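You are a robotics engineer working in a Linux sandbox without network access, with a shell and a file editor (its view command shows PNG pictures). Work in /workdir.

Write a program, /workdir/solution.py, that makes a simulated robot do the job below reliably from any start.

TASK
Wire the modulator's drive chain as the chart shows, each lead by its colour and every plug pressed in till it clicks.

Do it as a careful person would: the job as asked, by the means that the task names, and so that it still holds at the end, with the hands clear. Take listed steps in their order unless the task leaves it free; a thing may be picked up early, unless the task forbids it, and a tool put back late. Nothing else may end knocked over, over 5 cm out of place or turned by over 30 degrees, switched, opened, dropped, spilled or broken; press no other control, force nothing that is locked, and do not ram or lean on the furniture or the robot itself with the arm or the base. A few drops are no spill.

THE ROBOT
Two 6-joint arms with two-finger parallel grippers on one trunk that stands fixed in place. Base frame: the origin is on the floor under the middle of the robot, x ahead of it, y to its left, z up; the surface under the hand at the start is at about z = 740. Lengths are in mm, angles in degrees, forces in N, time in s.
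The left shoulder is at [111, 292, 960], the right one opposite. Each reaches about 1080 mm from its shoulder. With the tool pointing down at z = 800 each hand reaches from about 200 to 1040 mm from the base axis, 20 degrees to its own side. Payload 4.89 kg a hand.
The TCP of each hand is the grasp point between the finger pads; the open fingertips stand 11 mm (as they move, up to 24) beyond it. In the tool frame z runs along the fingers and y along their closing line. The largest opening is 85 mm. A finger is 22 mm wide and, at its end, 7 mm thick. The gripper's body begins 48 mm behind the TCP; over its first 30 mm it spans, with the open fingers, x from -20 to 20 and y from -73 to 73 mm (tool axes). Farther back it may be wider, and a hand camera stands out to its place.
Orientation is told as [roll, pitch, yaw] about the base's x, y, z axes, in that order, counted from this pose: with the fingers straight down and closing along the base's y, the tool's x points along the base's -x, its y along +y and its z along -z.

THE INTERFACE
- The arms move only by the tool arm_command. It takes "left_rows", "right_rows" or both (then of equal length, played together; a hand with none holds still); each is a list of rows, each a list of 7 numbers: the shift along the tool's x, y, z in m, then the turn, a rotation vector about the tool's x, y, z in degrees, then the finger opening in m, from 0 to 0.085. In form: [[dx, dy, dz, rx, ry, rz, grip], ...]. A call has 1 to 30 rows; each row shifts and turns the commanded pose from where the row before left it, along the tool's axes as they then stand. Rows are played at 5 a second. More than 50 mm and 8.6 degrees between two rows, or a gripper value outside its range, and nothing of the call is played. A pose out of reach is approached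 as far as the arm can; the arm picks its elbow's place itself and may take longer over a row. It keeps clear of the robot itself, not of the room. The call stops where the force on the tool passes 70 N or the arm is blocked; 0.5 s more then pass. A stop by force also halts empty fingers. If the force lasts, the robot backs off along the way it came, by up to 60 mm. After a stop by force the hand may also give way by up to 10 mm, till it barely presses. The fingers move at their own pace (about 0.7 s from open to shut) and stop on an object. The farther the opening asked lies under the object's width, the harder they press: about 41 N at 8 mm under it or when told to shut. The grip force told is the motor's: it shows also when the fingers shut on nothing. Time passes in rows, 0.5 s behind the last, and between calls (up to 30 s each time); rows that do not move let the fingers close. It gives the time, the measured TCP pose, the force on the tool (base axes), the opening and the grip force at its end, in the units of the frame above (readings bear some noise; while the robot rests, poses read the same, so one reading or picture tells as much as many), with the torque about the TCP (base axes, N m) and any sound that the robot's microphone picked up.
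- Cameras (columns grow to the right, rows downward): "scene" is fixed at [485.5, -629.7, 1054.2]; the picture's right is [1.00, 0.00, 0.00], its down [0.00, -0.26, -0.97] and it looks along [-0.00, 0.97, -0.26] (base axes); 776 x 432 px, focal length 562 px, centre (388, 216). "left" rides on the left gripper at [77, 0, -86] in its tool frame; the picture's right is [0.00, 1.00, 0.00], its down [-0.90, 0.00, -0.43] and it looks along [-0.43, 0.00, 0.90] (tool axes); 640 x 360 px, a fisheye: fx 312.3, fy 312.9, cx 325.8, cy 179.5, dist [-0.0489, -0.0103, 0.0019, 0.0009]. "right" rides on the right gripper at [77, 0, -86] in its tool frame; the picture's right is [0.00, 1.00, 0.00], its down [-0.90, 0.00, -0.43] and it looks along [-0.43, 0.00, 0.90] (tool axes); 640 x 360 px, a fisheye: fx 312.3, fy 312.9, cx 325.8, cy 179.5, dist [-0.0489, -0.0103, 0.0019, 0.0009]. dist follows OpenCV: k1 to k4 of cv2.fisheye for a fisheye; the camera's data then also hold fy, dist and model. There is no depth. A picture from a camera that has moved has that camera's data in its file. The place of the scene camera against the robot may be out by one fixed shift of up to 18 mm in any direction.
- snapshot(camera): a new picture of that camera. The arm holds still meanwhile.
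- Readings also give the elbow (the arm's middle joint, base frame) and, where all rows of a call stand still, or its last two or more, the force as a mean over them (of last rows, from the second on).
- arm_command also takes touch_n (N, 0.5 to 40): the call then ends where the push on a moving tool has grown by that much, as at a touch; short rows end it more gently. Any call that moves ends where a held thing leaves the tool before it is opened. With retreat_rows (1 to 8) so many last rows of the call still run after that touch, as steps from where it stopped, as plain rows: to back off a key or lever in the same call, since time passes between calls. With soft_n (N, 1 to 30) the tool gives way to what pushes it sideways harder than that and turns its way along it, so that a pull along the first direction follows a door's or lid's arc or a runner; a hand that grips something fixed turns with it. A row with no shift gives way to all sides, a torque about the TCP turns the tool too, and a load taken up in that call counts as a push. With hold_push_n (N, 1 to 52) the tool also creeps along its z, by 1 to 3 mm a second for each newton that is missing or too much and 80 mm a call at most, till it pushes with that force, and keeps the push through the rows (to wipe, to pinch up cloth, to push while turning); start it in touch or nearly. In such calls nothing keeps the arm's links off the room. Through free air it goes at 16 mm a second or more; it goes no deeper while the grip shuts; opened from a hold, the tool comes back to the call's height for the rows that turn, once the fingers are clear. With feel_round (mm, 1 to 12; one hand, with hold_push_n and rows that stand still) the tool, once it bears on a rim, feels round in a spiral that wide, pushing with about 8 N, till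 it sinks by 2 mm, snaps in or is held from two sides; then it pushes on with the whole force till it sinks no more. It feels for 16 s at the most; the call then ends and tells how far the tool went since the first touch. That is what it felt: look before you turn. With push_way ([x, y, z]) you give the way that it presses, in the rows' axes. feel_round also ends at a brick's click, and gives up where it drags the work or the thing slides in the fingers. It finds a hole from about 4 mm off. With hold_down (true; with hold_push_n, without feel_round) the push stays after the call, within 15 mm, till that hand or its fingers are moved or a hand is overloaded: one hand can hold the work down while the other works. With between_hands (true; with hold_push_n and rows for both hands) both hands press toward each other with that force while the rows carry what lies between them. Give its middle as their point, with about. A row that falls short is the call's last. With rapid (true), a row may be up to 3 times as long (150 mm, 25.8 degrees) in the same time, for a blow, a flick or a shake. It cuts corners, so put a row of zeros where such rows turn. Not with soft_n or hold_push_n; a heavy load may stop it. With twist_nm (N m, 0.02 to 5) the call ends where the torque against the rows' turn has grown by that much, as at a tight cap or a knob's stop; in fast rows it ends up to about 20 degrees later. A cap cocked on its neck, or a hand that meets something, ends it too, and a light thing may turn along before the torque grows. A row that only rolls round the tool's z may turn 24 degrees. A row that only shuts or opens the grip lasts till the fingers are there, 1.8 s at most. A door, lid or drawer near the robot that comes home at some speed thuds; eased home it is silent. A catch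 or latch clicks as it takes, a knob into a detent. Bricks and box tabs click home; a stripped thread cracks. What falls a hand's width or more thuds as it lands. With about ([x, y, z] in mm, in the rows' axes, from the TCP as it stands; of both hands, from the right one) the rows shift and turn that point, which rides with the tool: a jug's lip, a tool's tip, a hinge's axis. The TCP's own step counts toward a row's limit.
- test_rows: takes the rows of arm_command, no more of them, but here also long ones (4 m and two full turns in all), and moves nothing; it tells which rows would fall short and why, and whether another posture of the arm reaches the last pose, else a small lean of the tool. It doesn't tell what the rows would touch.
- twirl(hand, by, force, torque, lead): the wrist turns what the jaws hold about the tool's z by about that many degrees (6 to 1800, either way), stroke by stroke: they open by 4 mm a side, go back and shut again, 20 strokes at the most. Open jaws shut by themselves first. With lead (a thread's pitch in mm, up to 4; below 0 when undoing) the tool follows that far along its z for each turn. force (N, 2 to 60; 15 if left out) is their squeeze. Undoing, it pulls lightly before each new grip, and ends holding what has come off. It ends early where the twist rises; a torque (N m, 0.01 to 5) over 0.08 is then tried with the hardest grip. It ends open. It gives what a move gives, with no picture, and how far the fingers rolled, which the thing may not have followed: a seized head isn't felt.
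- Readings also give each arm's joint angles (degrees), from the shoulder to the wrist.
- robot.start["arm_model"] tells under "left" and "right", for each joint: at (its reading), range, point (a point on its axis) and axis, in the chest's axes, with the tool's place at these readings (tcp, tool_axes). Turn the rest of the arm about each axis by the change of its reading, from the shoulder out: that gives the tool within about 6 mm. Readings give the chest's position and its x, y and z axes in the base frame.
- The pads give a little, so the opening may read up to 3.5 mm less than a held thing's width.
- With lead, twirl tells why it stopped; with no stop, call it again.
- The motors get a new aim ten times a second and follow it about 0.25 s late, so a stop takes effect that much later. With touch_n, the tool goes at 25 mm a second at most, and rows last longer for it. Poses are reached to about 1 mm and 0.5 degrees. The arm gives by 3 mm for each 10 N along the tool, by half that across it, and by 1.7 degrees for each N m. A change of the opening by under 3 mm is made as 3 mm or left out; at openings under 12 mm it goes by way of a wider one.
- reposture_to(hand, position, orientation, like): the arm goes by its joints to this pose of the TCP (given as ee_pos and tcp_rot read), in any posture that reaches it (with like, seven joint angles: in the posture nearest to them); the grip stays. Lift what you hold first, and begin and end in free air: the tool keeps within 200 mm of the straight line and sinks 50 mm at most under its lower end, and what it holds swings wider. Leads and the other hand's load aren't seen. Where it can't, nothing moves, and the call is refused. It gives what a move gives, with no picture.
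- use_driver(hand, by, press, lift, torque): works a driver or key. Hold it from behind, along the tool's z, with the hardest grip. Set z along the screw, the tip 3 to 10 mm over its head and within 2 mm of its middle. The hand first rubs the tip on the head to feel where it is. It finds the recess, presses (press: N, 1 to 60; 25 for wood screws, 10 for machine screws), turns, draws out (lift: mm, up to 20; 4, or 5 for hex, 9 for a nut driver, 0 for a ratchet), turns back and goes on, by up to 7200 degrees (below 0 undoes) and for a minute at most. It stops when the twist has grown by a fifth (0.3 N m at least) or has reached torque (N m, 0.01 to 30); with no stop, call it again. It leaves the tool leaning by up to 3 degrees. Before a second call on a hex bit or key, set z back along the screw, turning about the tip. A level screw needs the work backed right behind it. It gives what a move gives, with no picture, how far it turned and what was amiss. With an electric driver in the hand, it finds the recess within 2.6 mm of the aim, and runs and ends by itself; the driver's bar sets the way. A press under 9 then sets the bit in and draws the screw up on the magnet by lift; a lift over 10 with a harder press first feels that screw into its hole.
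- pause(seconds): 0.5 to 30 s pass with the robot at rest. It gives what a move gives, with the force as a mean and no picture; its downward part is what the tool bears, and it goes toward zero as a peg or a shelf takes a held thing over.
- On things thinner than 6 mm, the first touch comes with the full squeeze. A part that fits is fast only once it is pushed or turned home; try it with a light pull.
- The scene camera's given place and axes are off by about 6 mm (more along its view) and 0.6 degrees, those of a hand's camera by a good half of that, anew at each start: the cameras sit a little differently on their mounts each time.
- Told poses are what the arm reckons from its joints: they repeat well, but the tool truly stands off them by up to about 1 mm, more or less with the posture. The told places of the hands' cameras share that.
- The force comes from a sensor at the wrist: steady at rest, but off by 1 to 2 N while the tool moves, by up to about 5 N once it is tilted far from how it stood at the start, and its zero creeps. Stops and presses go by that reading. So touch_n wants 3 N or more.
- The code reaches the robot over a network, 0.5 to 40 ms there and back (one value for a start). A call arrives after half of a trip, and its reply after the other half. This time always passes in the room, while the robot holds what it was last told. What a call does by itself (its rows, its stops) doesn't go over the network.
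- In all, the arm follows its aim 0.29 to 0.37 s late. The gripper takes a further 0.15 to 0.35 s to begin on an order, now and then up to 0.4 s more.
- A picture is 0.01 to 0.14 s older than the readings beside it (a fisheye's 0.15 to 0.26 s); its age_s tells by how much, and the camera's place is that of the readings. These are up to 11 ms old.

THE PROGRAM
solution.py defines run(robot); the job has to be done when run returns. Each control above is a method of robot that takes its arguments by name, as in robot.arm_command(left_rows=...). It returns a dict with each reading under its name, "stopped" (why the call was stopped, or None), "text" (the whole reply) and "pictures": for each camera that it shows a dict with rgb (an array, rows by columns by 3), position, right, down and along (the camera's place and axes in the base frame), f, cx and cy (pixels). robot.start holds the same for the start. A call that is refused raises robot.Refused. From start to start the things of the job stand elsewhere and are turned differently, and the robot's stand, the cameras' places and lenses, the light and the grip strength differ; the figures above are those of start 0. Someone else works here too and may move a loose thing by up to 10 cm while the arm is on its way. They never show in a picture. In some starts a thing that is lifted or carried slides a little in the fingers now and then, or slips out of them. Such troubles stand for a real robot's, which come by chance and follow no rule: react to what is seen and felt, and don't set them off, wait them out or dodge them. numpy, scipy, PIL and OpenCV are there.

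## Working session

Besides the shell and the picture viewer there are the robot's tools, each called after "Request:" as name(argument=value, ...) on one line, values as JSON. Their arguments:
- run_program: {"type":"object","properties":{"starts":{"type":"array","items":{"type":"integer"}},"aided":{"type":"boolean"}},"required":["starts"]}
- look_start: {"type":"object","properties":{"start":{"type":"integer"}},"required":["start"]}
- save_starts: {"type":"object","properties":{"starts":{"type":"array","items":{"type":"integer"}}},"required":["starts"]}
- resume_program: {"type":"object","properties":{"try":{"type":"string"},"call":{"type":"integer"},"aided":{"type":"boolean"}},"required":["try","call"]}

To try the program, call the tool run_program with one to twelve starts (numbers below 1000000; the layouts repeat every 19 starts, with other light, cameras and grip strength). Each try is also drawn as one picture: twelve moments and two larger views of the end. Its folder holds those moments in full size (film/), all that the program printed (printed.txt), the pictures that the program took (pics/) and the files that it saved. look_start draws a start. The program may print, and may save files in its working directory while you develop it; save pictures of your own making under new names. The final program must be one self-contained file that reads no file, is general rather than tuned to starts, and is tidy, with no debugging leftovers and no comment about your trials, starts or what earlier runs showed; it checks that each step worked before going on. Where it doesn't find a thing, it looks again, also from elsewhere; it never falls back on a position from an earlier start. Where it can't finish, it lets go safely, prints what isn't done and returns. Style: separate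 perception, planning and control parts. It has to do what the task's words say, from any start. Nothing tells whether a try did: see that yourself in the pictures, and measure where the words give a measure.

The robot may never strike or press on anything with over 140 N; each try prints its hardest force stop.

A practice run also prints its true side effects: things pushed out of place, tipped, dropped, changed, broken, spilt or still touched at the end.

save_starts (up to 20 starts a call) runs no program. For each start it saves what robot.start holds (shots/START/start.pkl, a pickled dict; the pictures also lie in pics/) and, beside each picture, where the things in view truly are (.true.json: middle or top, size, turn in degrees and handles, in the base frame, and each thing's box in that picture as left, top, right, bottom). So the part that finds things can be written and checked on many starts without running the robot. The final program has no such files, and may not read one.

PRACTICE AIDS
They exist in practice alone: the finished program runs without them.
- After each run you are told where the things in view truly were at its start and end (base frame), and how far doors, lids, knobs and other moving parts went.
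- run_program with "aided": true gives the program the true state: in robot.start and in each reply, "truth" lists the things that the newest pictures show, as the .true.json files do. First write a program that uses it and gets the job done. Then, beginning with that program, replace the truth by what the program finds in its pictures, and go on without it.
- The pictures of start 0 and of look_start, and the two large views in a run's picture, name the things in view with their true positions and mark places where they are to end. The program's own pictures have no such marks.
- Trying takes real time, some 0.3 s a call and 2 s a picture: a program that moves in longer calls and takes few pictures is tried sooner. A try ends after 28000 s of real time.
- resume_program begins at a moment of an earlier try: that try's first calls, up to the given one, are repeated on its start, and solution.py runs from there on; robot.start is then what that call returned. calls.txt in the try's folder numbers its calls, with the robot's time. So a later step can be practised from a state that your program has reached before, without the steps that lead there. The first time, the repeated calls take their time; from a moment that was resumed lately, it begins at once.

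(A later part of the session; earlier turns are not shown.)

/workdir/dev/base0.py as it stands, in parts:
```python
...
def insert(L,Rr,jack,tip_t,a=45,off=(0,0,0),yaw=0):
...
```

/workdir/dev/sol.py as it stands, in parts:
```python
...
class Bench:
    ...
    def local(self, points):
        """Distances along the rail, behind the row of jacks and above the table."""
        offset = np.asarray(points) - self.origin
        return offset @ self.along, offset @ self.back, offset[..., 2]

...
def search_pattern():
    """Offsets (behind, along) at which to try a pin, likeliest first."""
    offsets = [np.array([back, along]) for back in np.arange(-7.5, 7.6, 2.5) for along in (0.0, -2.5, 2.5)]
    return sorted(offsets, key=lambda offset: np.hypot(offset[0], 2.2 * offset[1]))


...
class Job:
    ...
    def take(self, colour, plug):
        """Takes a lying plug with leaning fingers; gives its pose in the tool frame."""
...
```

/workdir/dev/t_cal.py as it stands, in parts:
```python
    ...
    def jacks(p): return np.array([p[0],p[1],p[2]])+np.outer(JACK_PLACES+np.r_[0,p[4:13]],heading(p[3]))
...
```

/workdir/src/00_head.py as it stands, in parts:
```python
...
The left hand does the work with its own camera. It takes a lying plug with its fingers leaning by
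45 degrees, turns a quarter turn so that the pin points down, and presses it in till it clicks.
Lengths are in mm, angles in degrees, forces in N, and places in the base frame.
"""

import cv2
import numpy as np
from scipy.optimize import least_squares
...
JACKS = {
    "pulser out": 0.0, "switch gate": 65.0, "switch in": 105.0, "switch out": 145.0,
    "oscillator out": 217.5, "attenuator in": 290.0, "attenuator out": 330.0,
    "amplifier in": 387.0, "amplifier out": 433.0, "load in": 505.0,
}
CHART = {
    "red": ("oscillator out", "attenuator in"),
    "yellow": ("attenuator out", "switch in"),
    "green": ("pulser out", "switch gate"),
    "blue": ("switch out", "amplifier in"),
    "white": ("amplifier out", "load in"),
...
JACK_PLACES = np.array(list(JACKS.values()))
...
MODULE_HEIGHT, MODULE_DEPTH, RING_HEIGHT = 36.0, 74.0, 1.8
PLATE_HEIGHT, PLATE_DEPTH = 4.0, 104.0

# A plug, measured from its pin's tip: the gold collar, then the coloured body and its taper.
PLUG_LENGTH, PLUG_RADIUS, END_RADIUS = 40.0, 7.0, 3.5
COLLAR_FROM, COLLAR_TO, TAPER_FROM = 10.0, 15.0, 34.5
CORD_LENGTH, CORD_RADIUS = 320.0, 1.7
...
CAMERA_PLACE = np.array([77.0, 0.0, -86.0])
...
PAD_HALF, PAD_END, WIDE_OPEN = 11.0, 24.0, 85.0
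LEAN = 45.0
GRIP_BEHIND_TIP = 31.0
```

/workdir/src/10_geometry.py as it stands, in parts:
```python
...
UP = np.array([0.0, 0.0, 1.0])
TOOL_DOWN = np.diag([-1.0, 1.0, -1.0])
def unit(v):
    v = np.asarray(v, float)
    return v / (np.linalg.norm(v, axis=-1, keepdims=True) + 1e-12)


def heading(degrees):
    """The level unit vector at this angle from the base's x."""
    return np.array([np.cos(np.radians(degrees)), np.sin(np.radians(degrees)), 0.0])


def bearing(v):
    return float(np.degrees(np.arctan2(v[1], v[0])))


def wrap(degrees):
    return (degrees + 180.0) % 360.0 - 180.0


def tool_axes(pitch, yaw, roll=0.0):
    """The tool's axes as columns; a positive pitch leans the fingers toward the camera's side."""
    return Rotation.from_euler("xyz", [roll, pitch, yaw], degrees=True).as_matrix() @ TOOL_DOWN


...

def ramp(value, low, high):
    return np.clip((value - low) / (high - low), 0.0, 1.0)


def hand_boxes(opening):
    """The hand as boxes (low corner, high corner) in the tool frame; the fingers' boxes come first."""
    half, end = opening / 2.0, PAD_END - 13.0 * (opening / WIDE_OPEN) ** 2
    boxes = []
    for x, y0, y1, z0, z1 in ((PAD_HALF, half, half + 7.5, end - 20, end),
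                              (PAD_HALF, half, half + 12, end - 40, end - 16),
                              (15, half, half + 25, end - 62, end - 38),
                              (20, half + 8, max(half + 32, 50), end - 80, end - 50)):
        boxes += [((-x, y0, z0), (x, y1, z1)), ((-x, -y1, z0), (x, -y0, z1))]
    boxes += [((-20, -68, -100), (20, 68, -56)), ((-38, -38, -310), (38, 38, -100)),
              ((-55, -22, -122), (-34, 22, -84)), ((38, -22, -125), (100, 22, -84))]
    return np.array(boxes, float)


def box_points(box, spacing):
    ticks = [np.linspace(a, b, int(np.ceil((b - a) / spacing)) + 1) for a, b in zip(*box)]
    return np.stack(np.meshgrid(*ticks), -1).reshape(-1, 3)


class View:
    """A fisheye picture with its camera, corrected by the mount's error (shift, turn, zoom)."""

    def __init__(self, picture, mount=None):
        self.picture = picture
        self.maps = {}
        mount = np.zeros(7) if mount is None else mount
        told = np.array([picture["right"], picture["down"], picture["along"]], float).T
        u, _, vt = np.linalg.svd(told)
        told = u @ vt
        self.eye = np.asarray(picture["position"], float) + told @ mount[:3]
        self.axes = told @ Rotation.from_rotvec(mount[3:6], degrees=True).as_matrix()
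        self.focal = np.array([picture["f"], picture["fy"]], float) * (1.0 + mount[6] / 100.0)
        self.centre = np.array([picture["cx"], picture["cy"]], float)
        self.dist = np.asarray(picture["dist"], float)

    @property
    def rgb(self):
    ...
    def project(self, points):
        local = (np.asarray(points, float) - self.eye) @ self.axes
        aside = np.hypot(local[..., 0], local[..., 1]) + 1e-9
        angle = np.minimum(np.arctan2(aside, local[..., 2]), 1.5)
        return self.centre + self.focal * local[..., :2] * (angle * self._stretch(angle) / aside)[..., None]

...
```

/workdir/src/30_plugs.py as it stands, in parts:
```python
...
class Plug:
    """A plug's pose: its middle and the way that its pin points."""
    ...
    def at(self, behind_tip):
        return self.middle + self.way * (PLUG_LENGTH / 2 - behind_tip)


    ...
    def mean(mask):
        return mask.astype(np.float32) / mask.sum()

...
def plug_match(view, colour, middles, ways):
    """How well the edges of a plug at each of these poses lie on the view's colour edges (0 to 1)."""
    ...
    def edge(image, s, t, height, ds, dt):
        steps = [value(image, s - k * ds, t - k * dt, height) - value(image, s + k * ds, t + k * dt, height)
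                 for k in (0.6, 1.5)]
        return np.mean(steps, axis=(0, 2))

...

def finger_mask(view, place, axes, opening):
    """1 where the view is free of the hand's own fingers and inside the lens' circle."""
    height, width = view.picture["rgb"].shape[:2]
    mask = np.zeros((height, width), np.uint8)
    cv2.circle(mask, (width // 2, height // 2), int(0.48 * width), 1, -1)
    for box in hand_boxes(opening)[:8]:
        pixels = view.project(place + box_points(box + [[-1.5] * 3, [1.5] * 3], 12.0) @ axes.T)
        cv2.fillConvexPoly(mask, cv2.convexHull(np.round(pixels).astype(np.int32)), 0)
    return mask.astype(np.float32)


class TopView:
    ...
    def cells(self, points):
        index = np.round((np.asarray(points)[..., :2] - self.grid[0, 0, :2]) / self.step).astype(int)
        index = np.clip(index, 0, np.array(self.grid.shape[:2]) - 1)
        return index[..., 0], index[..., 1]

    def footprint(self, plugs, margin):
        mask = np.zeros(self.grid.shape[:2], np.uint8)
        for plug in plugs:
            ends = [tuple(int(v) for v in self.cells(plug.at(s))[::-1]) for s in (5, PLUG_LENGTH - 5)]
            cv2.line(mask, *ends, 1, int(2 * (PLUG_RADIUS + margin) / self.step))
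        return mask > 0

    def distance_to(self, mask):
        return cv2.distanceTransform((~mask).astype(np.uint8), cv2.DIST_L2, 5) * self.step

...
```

View /workdir/tmp/a.png

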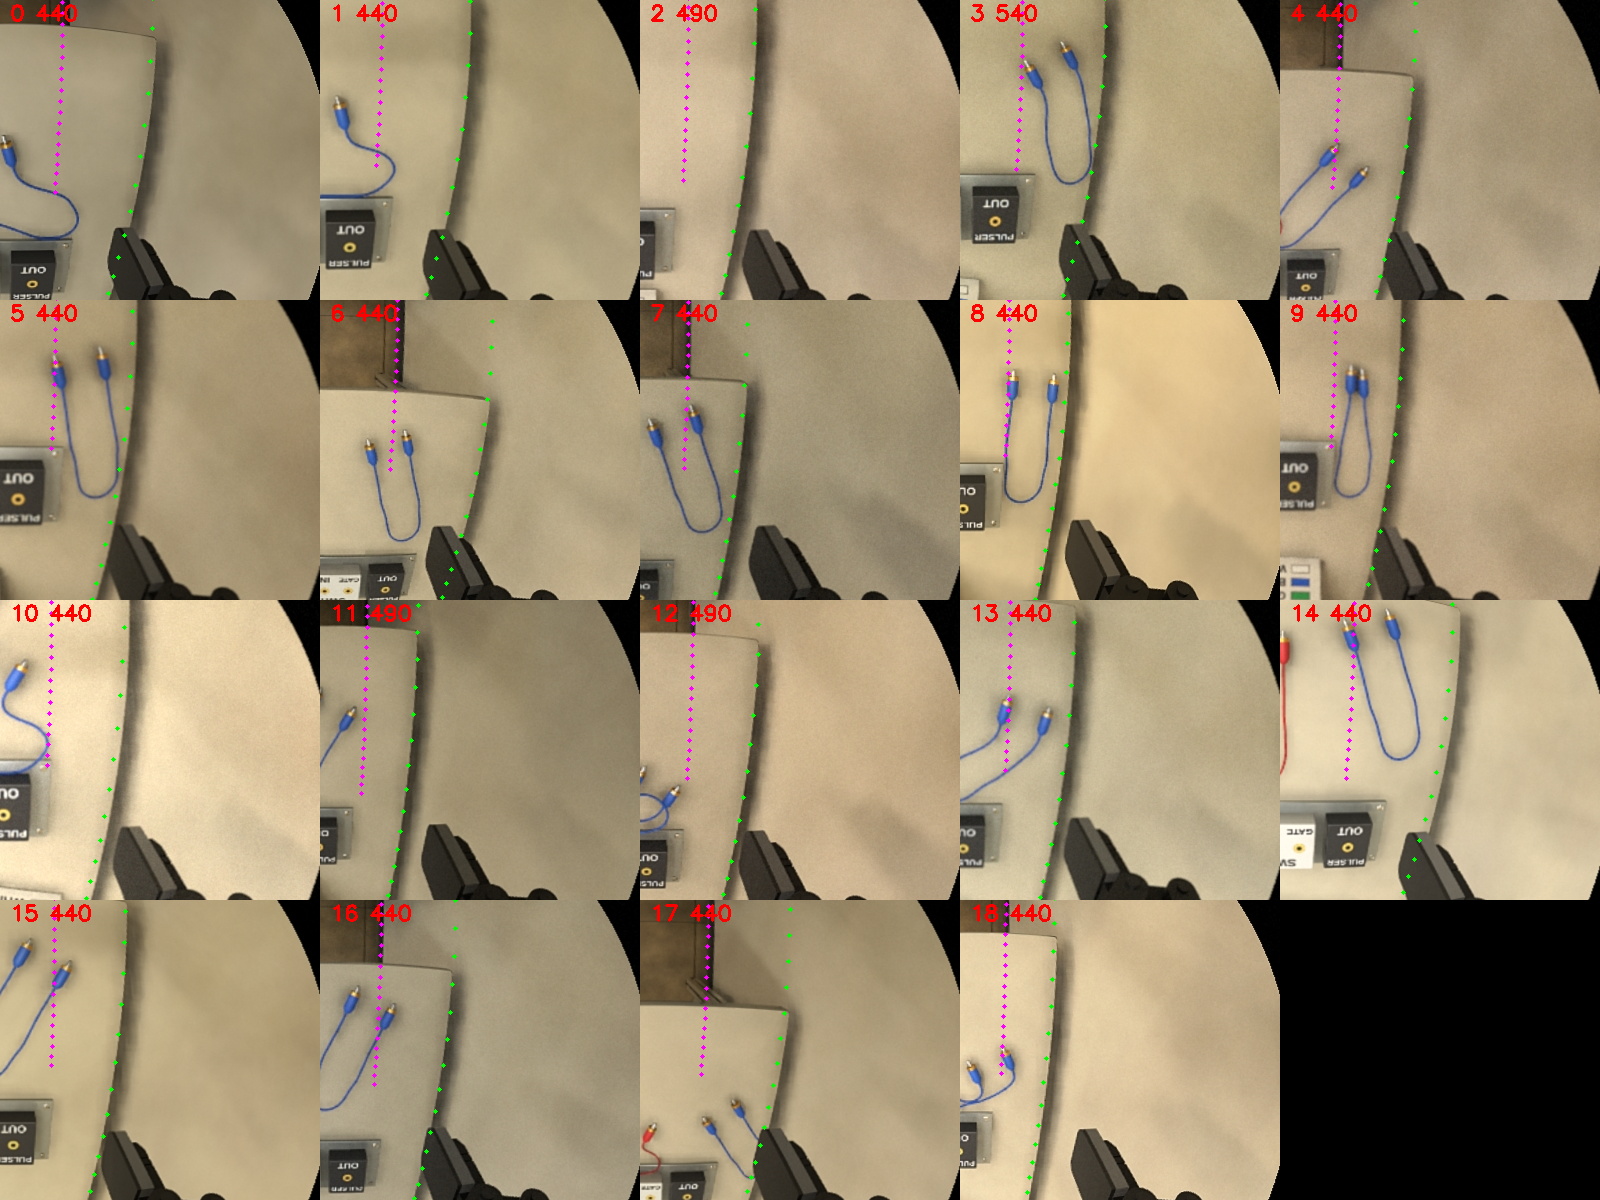

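```bash
cd /workdir; mkdir -p old; cp -r src old/src1; python3 - <<'E'
import re
h=open('src/00_head.py').read()
h=h.replace('''45 degrees, turns a quarter turn so that the pin points down, and presses it in till it clicks.
''','''45 degrees, turns a quarter turn so that the pin points down, feels for the hole, sets the plug in
and presses on its back till it clicks. A plug that can't be taken where it lies is moved first.
''').replace("import cv2\n","from functools import lru_cache\n\nimport cv2\n")
h=h.replace('''PLATE_HEIGHT, PLATE_DEPTH = 4.0, 104.0
''','''PLATE_HEIGHT, PLATE_DEPTH = 4.0, 104.0

# From the first jack: the table's left edge and the wall beside it; from the row: the front edge.
LEFT_EDGE, LEFT_WALL, FRONT_EDGE = -135.0, -160.0, -323.0
''').replace("LEAN = 45.0\n","LINK_RADIUS = 60.0\n")
open('src/00_head.py','w').write(h)
g=open('src/10_geometry.py').read()
a=g.index('def tool_axes'); b=g.index('def hand_boxes')
g=g[:a]+'''def ramp(value, low, high):
    return np.clip((value - low) / (high - low), 0.0, 1.0)


def level_distance(a, b):
    return np.linalg.norm((np.asarray(a) - b)[..., :2], axis=-1)


class Pose:
    """The TCP's place and the hand's angles; a positive pitch leans the fingers toward the camera's side."""

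    def __init__(self, place, pitch, yaw, roll=0.0):
        self.place = np.array(place, float)
        self.pitch, self.yaw, self.roll = self.angles = np.array([pitch, yaw, roll], float)
        self.axes = Rotation.from_euler("xyz", [roll, pitch, yaw], degrees=True).as_matrix() @ TOOL_DOWN

    @classmethod
    def putting(cls, local, point, *angles):
        """The pose at these angles that puts a point of the tool frame at a point in space."""
        pose = cls(point, *angles)
        return pose.moved(-pose.axes @ local)

    def point(self, local):
        return self.place + np.asarray(local, float) @ self.axes.T

    def moved(self, by):
        return Pose(self.place + by, *self.angles)

    def toward(self, other, part):
        return Pose(self.place + part * (other.place - self.place), *(self.angles + part * (other.angles - self.angles)))

    def turn_to(self, other):
        """The rotation vector (degrees, in this pose's axes) that leads to the other's axes."""
        return Rotation.from_matrix(self.axes.T @ other.axes).as_rotvec(degrees=True)

    def steps_through(self, poses, step, turn_step):
        """Even steps from this pose through the others."""
        steps = []
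        for start, end in zip([self, *poses], poses):
            count = max(1.0, np.linalg.norm(end.place - start.place) / step,
                        np.linalg.norm(end.angles - start.angles) / turn_step)
            steps += [start.toward(end, part) for part in np.linspace(0, 1, int(np.ceil(count)) + 1)[1:]]
        return steps


class Arm:
    """The left arm's links, to tell what it reaches and where its wrist then stands."""

    def __init__(self, start):
        model, chest_axes = start["arm_model"]["left"], np.array(start["chest axes"], float)
        points = np.array(start["chest position"]) + np.array([*model["point"], model["tcp"]]) @ chest_axes
        across = np.array(model["axis"][1]) @ chest_axes
        self.shoulder = points[0]
        self.fore_aside, self.wrist_aside = (points[4:6] - points[0]) @ across
        self.span = sum(np.linalg.norm(np.cross(points[b] - points[a], across)) for a, b in ((1, 3), (3, 4)))
        self.wrist, self.tool = np.linalg.norm(np.diff(points[5:], axis=0), axis=1)

    def _plane(self, pose):
        """The wrist's middle, the bearing of the arm's plane, and the last joint's angle."""
        middle = pose.point([0, 0, -self.tool])
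        radius = max(level_distance(middle, self.shoulder), abs(self.wrist_aside))
        pan = bearing(middle - self.shoulder) - np.degrees(np.arcsin(self.wrist_aside / radius))
        across, (_, y, z) = heading(pan + 90), pose.axes.T
        return middle, pan, np.degrees(np.arctan2(-z @ np.cross(across, y), across @ y))

    def untwisted(self, pose):
        """The same pose with its yaw counted the way that the last joint has to turn."""
        _, pan, twist = self._plane(pose)
        return Pose(pose.place, pose.pitch, pan + twist + wrap(pose.yaw - pan - twist), pose.roll)

    def links(self, pose):
        """The forearm's end and the two wrist joints, or None where the pose is out of easy reach."""
        middle, pan, twist = self._plane(pose)
        across = heading(pan + 90)
        joint = middle - self.wrist * unit(np.cross(pose.axes[:, 2], across))
        stretch = np.linalg.norm(np.cross(joint - self.shoulder, across))
        if abs(twist) > 168 or not 160 < stretch < self.span - 12 or level_distance(middle, self.shoulder) < 200:
            return None
        return np.array([joint + (self.fore_aside - self.wrist_aside) * across, joint, middle])


def pad_end(opening):
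    return PAD_END - 13.0 * (opening / WIDE_OPEN) ** 2


'''+g[b:]
g=g.replace("half, end = opening / 2.0, PAD_END - 13.0 * (opening / WIDE_OPEN) ** 2","half, end = opening / 2.0, pad_end(opening)")
g=g.replace("((-38, -38, -310), (38, 38, -100))","((-38, -38, -240), (38, 38, -100))")
g=g.replace('''class View:''','''@lru_cache(maxsize=None)
def hand_points(opening):
    """Points all over the pads, and all over the rest of the hand."""
    boxes = hand_boxes(opening)
    return (np.vstack([box_points(box, 6.0) for box in boxes[:4]]),
            np.vstack([box_points(box, 15.0) for box in boxes[4:]]))


class View:''')
open('src/10_geometry.py','w').write(g)
p=open('src/30_plugs.py').read()
p=p.replace("def finger_mask(view, place, axes, opening):","def finger_mask(view, pose, opening):").replace("view.project(place + box_points(box + [[-1.5] * 3, [1.5] * 3], 12.0) @ axes.T)","view.project(pose.point(box_points(box + [[-1.5] * 3, [1.5] * 3], 12.0)))")
p=p.replace('''def finger_mask(''','''def fit_held_plug(view, colour, guess):
    """The plug between the fingers, which may sit farther in or out than guessed."""
    middles = guess.middle + np.outer(np.arange(-14.0, 14.1, 0.5), guess.way)
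    scores = plug_match(view, colour, middles, np.tile(guess.way, (len(middles), 1)))
    return Plug(middles[scores.argmax()], guess.way, scores.max())


def finger_mask(''')
p+='''
    def trace_cord(self, colour, plug, length):
        """Points every 5 mm along the cord behind a plug, each with the cord's way toward the plug."""
        point, way, trace = plug.at(PLUG_LENGTH), unit(plug.way * [1, 1, 0]), []
        while len(trace) < length / 5.0:
            turns = np.arange(-40.0, 41.0, 4.0)
            ways = np.array([heading(bearing(way) + turn) for turn in turns])
            ahead = point - ways[:, None] * np.arange(3.0, 10.0)[:, None]
            support = np.mean([self.maps[colour][self.cells(ahead + aside * np.cross(UP, ways)[:, None])]
                               for aside in (-1, 0, 1)], axis=(0, 2)) - np.abs(turns) / 400
            if support.max() < 0.25:
                break
            way = ways[support.argmax()]
            point = point - 5.0 * way
            trace.append((point, way))
        return trace
'''
open('src/30_plugs.py','w').write(p)
E
cat > src/40_plan.py <<'E'


# ----------------------------------------------------------------------------------------------
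# Planning
# ----------------------------------------------------------------------------------------------

class Bench:
    """The rail's place, what has been plugged in, and the room that arm and hand have."""

    def __init__(self, jacks, arm):
        self.arm = arm
        self.jacks = dict(zip(JACKS, jacks))
        self.origin = jacks[0] - MODULE_HEIGHT * UP
        self.along = unit(jacks[-1] - jacks[0])
        self.back = np.cross(UP, self.along)
        self.yaw = bearing(self.back)
        self.table_z = float(self.origin[2])
        self.plugged = set()
        self.clutter = []

    def point(self, along, back, height=0.0):
        return self.origin + along * self.along + back * self.back + height * UP

    def local(self, points):
        """Distances along the rail, behind the row of jacks and above the table."""
        offset = np.asarray(points) - self.origin
        return offset @ self.along, offset @ self.back, offset[..., 2]

    def off_rail(self, points):
        """Level distances from the modules and from the plate that they stand on."""
        along, back, _ = self.local(points)
        beyond = np.abs(along - JACK_PLACES[-1] / 2) - JACK_PLACES[-1] / 2
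        return (np.maximum(np.abs(back) - MODULE_DEPTH / 2, beyond - 31),
                np.maximum(np.abs(back) - PLATE_DEPTH / 2, beyond - 55))

    def ground(self, point):
        """The height of the table, the plate or the module under a point."""
        off_modules, off_plate = self.off_rail(point)
        return self.table_z + (MODULE_HEIGHT if off_modules < 0 else PLATE_HEIGHT if off_plate < 0 else 0.0)

    def open_jacks(self, colour):
        return [name for name in CHART[colour] if name not in self.plugged]

    def anchor(self, colour):
        """The jack that holds one end of a lead, or None."""
        return next((self.jacks[name] for name in CHART[colour] if name in self.plugged), None)

    def room(self, pose, opening):
        """How far hand and arm stay from table, rail, plugged-in plugs, clutter, chart and wall."""
        links = self.arm.links(pose)
        if links is None:
            return -100.0
        pads, rest = (pose.point(points) for points in hand_points(round(opening)))
        points = np.vstack([pads, rest])
        along, back, height = self.local(points)
        off_modules, off_plate = self.off_rail(points)
        gaps = [np.maximum(off_modules, height - MODULE_HEIGHT + 4), np.maximum(off_plate, height - 0.5),
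                height[len(pads):] - 10, np.maximum(70 + 0.5 * height - back, height - 285), along - LEFT_WALL - 15]
        for name in self.plugged:
            aside = np.hypot(along - JACKS[name], back)
            gaps.append(np.maximum(aside - PLUG_RADIUS - 2, height - MODULE_HEIGHT - PLUG_LENGTH))
        for top, distance in self.clutter:
            gaps.append(np.maximum(distance[top.cells(points)], height - 55))
        along, back, height = self.local(links)
        gaps += [along - LEFT_WALL - LINK_RADIUS - 15, height - LINK_RADIUS - 40,
                 np.maximum(70 + 0.5 * height - back, height - 285) - LINK_RADIUS]
        return float(min(gap.min() for gap in gaps))

    def eased(self, pose, opening, margin):
        """The pose, moved toward the middle of the free space as far as it takes to have room."""
        middle = self.point(230, -150, max(pose.place[2] - self.table_z, 150.0))
        for part in np.arange(0.0, 1.0, 0.03):
            candidate = pose.moved(part * (middle - pose.place))
            if self.room(candidate, opening) >= margin:
                break
        return self.arm.untwisted(candidate)

    def viewpoint(self, target, distance, pitch, turn=0.0, slant=0.0):
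        """A pose whose camera stands at this distance from the target, its line of sight slanted
        from the vertical away from the camera's side."""
        sight = np.sin(np.radians(slant)) * heading(self.yaw + turn) - np.cos(np.radians(slant)) * UP
        return self.eased(Pose.putting(CAMERA_PLACE, target - distance * sight, pitch, self.yaw + turn), WIDE_OPEN, 12)

    def route(self, start, goal, opening, height=170.0):
        """Poses that lead to the goal: straight where that is short, else at a height above the table."""
        goal = self.arm.untwisted(goal)
        first, last = (pose.moved(max(self.table_z + height - pose.place[2], 0.0) * UP) for pose in (start, goal))
        middle = self.point(230, -140, max(first.place[2], last.place[2]) - self.table_z)
        routes = [[first, last, goal], [first, Pose(middle, *start.angles), Pose(middle, *goal.angles), last, goal]]
        if level_distance(start.place, goal.place) < 120 and np.linalg.norm(goal.angles - start.angles) < 35:
            routes.insert(0, [goal])
        enough = min(self.room(start, opening), self.room(goal, opening), 8.0) - 1.0
        return max(routes, key=lambda poses: min(enough, *(self.room(pose, opening)
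                                                           for pose in start.steps_through(poses, 30.0, 12.0))))


class Grasp:
    """A way to take a plug or a cord: as the pads shut, their lowest edge lies at a point under it."""

    def __init__(self, point, pitch, yaw, opening, thickness):
        self.point, self.opening, self.thickness = np.asarray(point, float), opening, thickness
        self.edge = np.array([-PAD_HALF * np.sign(pitch), 0.0, pad_end(thickness)])
        self.pose = Pose.putting(self.edge, self.point, pitch, yaw)
        self.pin_turn = 180.0
        self.cost = 0.0

    def swept(self, below):
        """The points, up to a height above the pads' edge, that the pads pass as they shut."""
        box = ((-PAD_HALF, self.thickness / 2, self.edge[2] - 24), (PAD_HALF, self.opening / 2 + 9, self.edge[2]))
        points = box_points(box, 1.5)
        points = self.pose.point(np.vstack([points, points * [1, -1, 1]]))
        return points[points[:, 2] < self.point[2] + below]


class Site:
    """What lies around a plug, for judging where the fingers can go."""

    def __init__(self, top, colour, plug, others):
        self.top, self.colour, self.plug = top, colour, plug
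        self.cord = top.trace_cord(colour, plug, 170.0)
        self.plugs = top.footprint(others, 1.0)
        self.leads = np.max([top.maps[name] for name in CHART], axis=0) > 0.45
        self.own = top.footprint([plug], 2.5)
        foreign = np.max([top.maps[name] for name in CHART if name not in (colour, "yellow", "white")], axis=0)
        self.crossed = np.sum((foreign > 0.5) & top.footprint([plug], -2.0)) * top.step ** 2 > 12

    def _area(self, mask, points):
        hit = np.zeros(mask.shape, np.uint8)
        hit[self.top.cells(points)] = 1
        size = int(np.ceil(1.5 / self.top.step))
        return float(np.sum(mask & (cv2.dilate(hit, np.ones((size, size), np.uint8)) > 0)) * self.top.step ** 2)

    def crowding(self, grasp, above_cords):
        """The area (square mm) of other plugs and of cords that the pads would meet."""
        if grasp.thickness > 2 * CORD_RADIUS:
            plugs, own = self.plugs & ~self.own, self.own
        else:
            plugs, own = self.plugs | self.own, level_distance(self.top.grid, grasp.point) < 2
            for point, way in self.cord:
                if level_distance(point, grasp.point) < 22:
                    own |= level_distance(self.top.grid, point) < 4.2
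        area = self._area(plugs, grasp.swept(12.0))
        return area + (0.15 if above_cords else 1.0) * self._area(self.leads & ~own, grasp.swept(6.0))


def first_with_room(bench, site, grasps, tolerance):
    """The cheapest of the grasps, counting their crowding, that the hand has room for."""
    best = None
    for grasp in sorted(grasps, key=lambda g: g.cost):
        if best is not None and grasp.cost >= best.cost:
            break
        if min(bench.room(grasp.pose.moved(lift * UP), grasp.opening) for lift in (0, 70)) > 3:
            crowding = site.crowding(grasp, grasp.point[2] - bench.ground(grasp.point) > 2 * CORD_RADIUS)
            grasp.cost += crowding
            if crowding <= tolerance and (best is None or grasp.cost < best.cost):
                best = grasp
    return best


def opening_for(thickness, askew):
    return round(thickness + 8 + 0.55 * abs(askew))


def leaning_grasps(bench, plug):
    """Grasps from which a quarter turn of the hand brings the pin straight down."""
    point, grasps = plug.at(GRIP_BEHIND_TIP), []
    for pitch in (45.0, 36.0):
        for askew in (0, 10, -10, 20, -20):
            grasps.append(Grasp([*point[:2], bench.ground(point)], pitch, bearing(-plug.way) + askew,
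                                opening_for(2 * PLUG_RADIUS, askew), 2 * PLUG_RADIUS))
            grasps[-1].cost = 0.5 * abs(askew) + 0.7 * abs(pitch - 45)
    return grasps


def plugging_grasp(bench, site, tolerance):
    plug = site.plug
    lies_flat = abs(plug.way[2]) < 0.14 and plug.middle[2] - bench.ground(plug.middle) < PLUG_RADIUS + 4.5
    if not lies_flat or site.crossed and tolerance < 20:
        return None
    return first_with_room(bench, site, leaning_grasps(bench, plug), tolerance)


def shifting_grasp(bench, site, random):
    """Any grasp, on the plug or on its cord, that will do for moving the plug elsewhere."""
    plug, handles, grasps = site.plug, [], []
    for behind_tip in (25.0, 31.0, 18.0):
        point = plug.at(behind_tip)
        point[2] = max(point[2] - 5.5, bench.ground(point) + 2 * CORD_RADIUS + 0.7)
        handles.append((point, plug.way, 2 * PLUG_RADIUS, 0.3 * abs(behind_tip - 25)))
    for index, (point, way) in list(enumerate(site.cord))[3::3]:
        handles.append((np.r_[point[:2], bench.ground(point)], way, 2 * CORD_RADIUS, 25 + 0.5 * index))
    for point, way, thickness, cost in handles:
        for pitch in (0.0, 20.0, -20.0, 35.0, -35.0, 48.0, 60.0):
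            for askew in (0, 18, -18, 35, -35):
                for pin_turn in (180.0, 0.0):
                    grasp = Grasp(point, pitch, bearing(way) - pin_turn + askew, opening_for(thickness, askew), thickness)
                    grasp.pin_turn = pin_turn
                    grasp.cost = cost + 0.15 * abs(pitch) + 0.3 * abs(askew) + 10 * (pin_turn == 0) + random()
                    grasps.append(grasp)
    return first_with_room(bench, site, grasps, 150.0)


def free_table(bench, top, colour):
    """For each point of the table, how far the nearest thing is that isn't this lead."""
    along, back, _ = bench.local(top.grid)
    taken = np.max([top.maps[name] for name in CHART if name != colour], axis=0) > 0.4
    taken = cv2.morphologyEx(taken.astype(np.uint8), cv2.MORPH_OPEN, np.ones((2, 2), np.uint8)) > 0
    taken |= (bench.clutter[0][1] < 10) | (along < LEFT_EDGE + 20) | (back < FRONT_EDGE + 15)
    return top.distance_to(taken)


def parking_grasp(bench, top, colour, grasp, others):
    """The grasp's like at a free spot of the table where the plug will be easy to take."""
    anchor, free, choices = bench.anchor(colour), free_table(bench, top, colour), []
    free = np.minimum(free, top.distance_to(top.footprint(others, 0.0)))
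    on_cord = grasp.thickness < 2 * PLUG_RADIUS
    for along in np.arange(50.0, JACK_PLACES[-1] + 30, 12.0):
        for back in np.arange(-230.0, -120.0, 15.0):
            spot = bench.point(along, back)
            if anchor is None:
                way, cost = -bench.back, abs(level_distance(spot, grasp.point) - 90) / 8
            else:
                way, cost = unit((spot - anchor) * [1, 1, 0]), abs(level_distance(spot, anchor) - 185) / 3
                if level_distance(spot, anchor) > 215:
                    continue
            strip = spot + np.outer([-30, -15, 0, 15, 30], way)
            cost += 0.08 * abs(back + 185) - min(free[top.cells(strip)].min(), 35)
            choices.append((cost, spot - 35 * on_cord * way, way))
    for _, spot, way in sorted(choices, key=lambda choice: choice[0]):
        for turn in (0, 25, -25):
            point = np.r_[spot[:2], bench.table_z]
            goal = Grasp(point, grasp.pose.pitch, bearing(way) + turn - grasp.pin_turn, grasp.opening, grasp.thickness)
            later = leaning_grasps(bench, Plug(point + 35 * on_cord * way, heading(bearing(way) + turn)))[0]
            if bench.room(goal.pose, goal.opening) > 4 and bench.room(later.pose, later.opening) > 8:
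                return goal
    return None


def plan_landing(bench, top, colour):
    """The jack for a lead's first plug, and the spot on which its other plug is let down on the way."""
    free, choices = free_table(bench, top, colour), []
    for name in CHART[colour]:
        foot = np.r_[bench.jacks[name][:2], bench.table_z]
        for turn in np.arange(-45.0, 46.0, 5.0):
            way = heading(bench.yaw + 180 + turn)
            spot = foot + 235 * way
            along, back, _ = bench.local(spot)
            if 20 < along < JACK_PLACES[-1] + 20 and bench.room(Pose(spot + 410 * UP, 0, bench.yaw), 14) > 3:
                later = leaning_grasps(bench, Plug(foot + 160 * way, way))[0]
                strip = foot + np.outer(np.arange(120, 240, 10), way)
                cost = 0.25 * abs(abs(turn) - 22) - np.minimum(free[top.cells(strip)], 35).mean()
                choices.append((cost + 20 * (bench.room(later.pose, later.opening) < 8), name, spot))
    return min(choices, key=lambda choice: choice[0])[1:]


def plugging_angles(bench, name, pitch, tip):
    """The hand's angles for setting a plug into a jack: facing the rail if there is room for that."""
    def room(turn):
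        poses = (Pose.putting(tip, bench.jacks[name] + offset, pitch, bench.yaw + turn)
                 for offset in (-5 * UP, 60 * bench.back + 80 * UP))
        return min(10.0, *(bench.room(pose, 24) for pose in poses))

    return pitch, bench.yaw + max((0, 12, -12, 24, -24, 36, -36), key=room)


def pressing_angles(bench, name, yaw):
    """The hand's angles for pressing on a plug's back: as nearly upright as the room allows."""
    def room(lean):
        pose = Pose.putting([0, 0, PAD_END], bench.jacks[name] + 28 * UP, lean[0], yaw, lean[1])
        return min(4.0, bench.room(pose, 8))

    pitch, roll = max(((0, 0), (0, 4), (0, 7), (-5, 7), (0, 10), (-8, 10), (-8, 13)), key=room)
    return pitch, yaw, roll


def loop_path(bench, name, partner):
    """Places for a second plug's tip that leave the cord's loop behind the rail, clear of the jacks."""
    start, span = JACKS[partner], JACKS[name] - JACKS[partner]
    if abs(span) < 120:
        path = ((1, -90, 170), (1, 20, 220), (1, 60, 195), (1, 60, 110), (1, 25, 80))
    else:
        path = ((0.6, -90, 150), (0.6, 20, 190), (0.65, 55, 170), (0.85, 50, 110), (1, 15, 85))
    return [bench.point(start + part * span, back, height) for part, back, height in path]


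def search_pattern():
    """Offsets (behind, along) at which to try a pin, likeliest first."""
    offsets = [(back, along) for back in np.arange(-10.0, 10.1, 2.5) for along in (0.0, -2.5, 2.5)]
    return sorted(offsets, key=lambda offset: np.hypot(offset[0], 2.4 * offset[1]))[:19]
E
cat > src/50_hand.py <<'E'


# ----------------------------------------------------------------------------------------------
# Control: one hand
# ----------------------------------------------------------------------------------------------

class Setback(Exception):
    """A step didn't work; the hand has to be freed and the bench looked over again."""


class Hand:
    """Moves one arm through poses in the base frame and keeps its last readings."""

    def __init__(self, robot, side):
        self.robot, self.side = robot, side
        self.clicks = 0
        self.aim = Pose(np.zeros(3), 0, 0)
        self._read(robot.start)
        self.aim, self.opening = self.pose, min(self.width, WIDE_OPEN)

    def _read(self, reply):
        roll, pitch, yaw = reply[self.side + "_tcp_rot"]
        self.pose = Pose(reply[self.side + "_ee_pos"], pitch, self.aim.yaw + wrap(yaw - self.aim.yaw), roll)
        self.force = np.array(reply.get(self.side + "_mean force", reply[self.side + "_wrist_force"]), float)
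        self.width = float(reply[self.side + "_width"])
        self.stopped = reply["stopped"]
        self.clicks += any(sound in str(reply.get("heard")) for sound in ("snap", "click"))

    def _play(self, steps, options):
        """Plays one call's rows and keeps track of the commanded pose, also where the call is stopped."""
        pairs = list(zip([self.aim, *steps], steps))
        rows = [[*map(float, a.axes.T @ (b.place - a.place) / 1000.0), *map(float, a.turn_to(b)), self.opening / 1000.0]
                for a, b in pairs]
        reply = self.robot.arm_command(**{self.side + "_rows": rows}, **options)
        self.aim = steps[-1]
        if reply["stopped"]:
            place = np.array(reply[self.side + "_ee_pos"])
            line = [a.toward(b, part) for a, b in pairs for part in np.linspace(0, 1, 21)]
            self.aim = min(line, key=lambda pose: np.linalg.norm(pose.place - place))
        self._read(reply)
        if self.stopped and "row's line" not in self.stopped:
            self.aim = self.pose

    def follow(self, poses, step=40.0, rest=0, loaded=False, **options):
        """Goes through the poses and rests for some rows; False if it was stopped or fell short."""
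        steps = self.aim.steps_through(poses, step, 7.5)
        steps += steps[-1:] * rest
        for first in range(0, len(steps), 30):
            self._play(steps[first:first + 30], options)
            if self.stopped:
                return False
        miss = np.linalg.norm(self.pose.place - self.aim.place), np.linalg.norm(self.pose.turn_to(self.aim))
        if not loaded and (miss[0] > 4.0 or miss[1] > 2.0):
            self.aim = self.pose
            return miss[0] < 12.0 and miss[1] < 6.0
        return True

    def go(self, poses, **options):
        """Like follow, for a way that has to be free."""
        if not self.follow(poses, **options):
            raise Setback("the hand didn't get there: " + str(self.stopped))

    def shift(self, by, **options):
        return self.follow([self.aim.moved(by)], **options)

    def feel(self, by, newtons, step=1.5):
        """Moves slowly; True if it met something on the way."""
        self.shift(by, step=step, touch_n=newtons)
        return bool(self.stopped)

    def grip(self, opening, loaded=False):
        self.opening = float(opening)
        self.shift(np.zeros(3), rest=2, loaded=loaded)

    def picture(self):
        return self.robot.snapshot(camera=self.side)["pictures"][self.side]
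E
```

```text
(no output)
```

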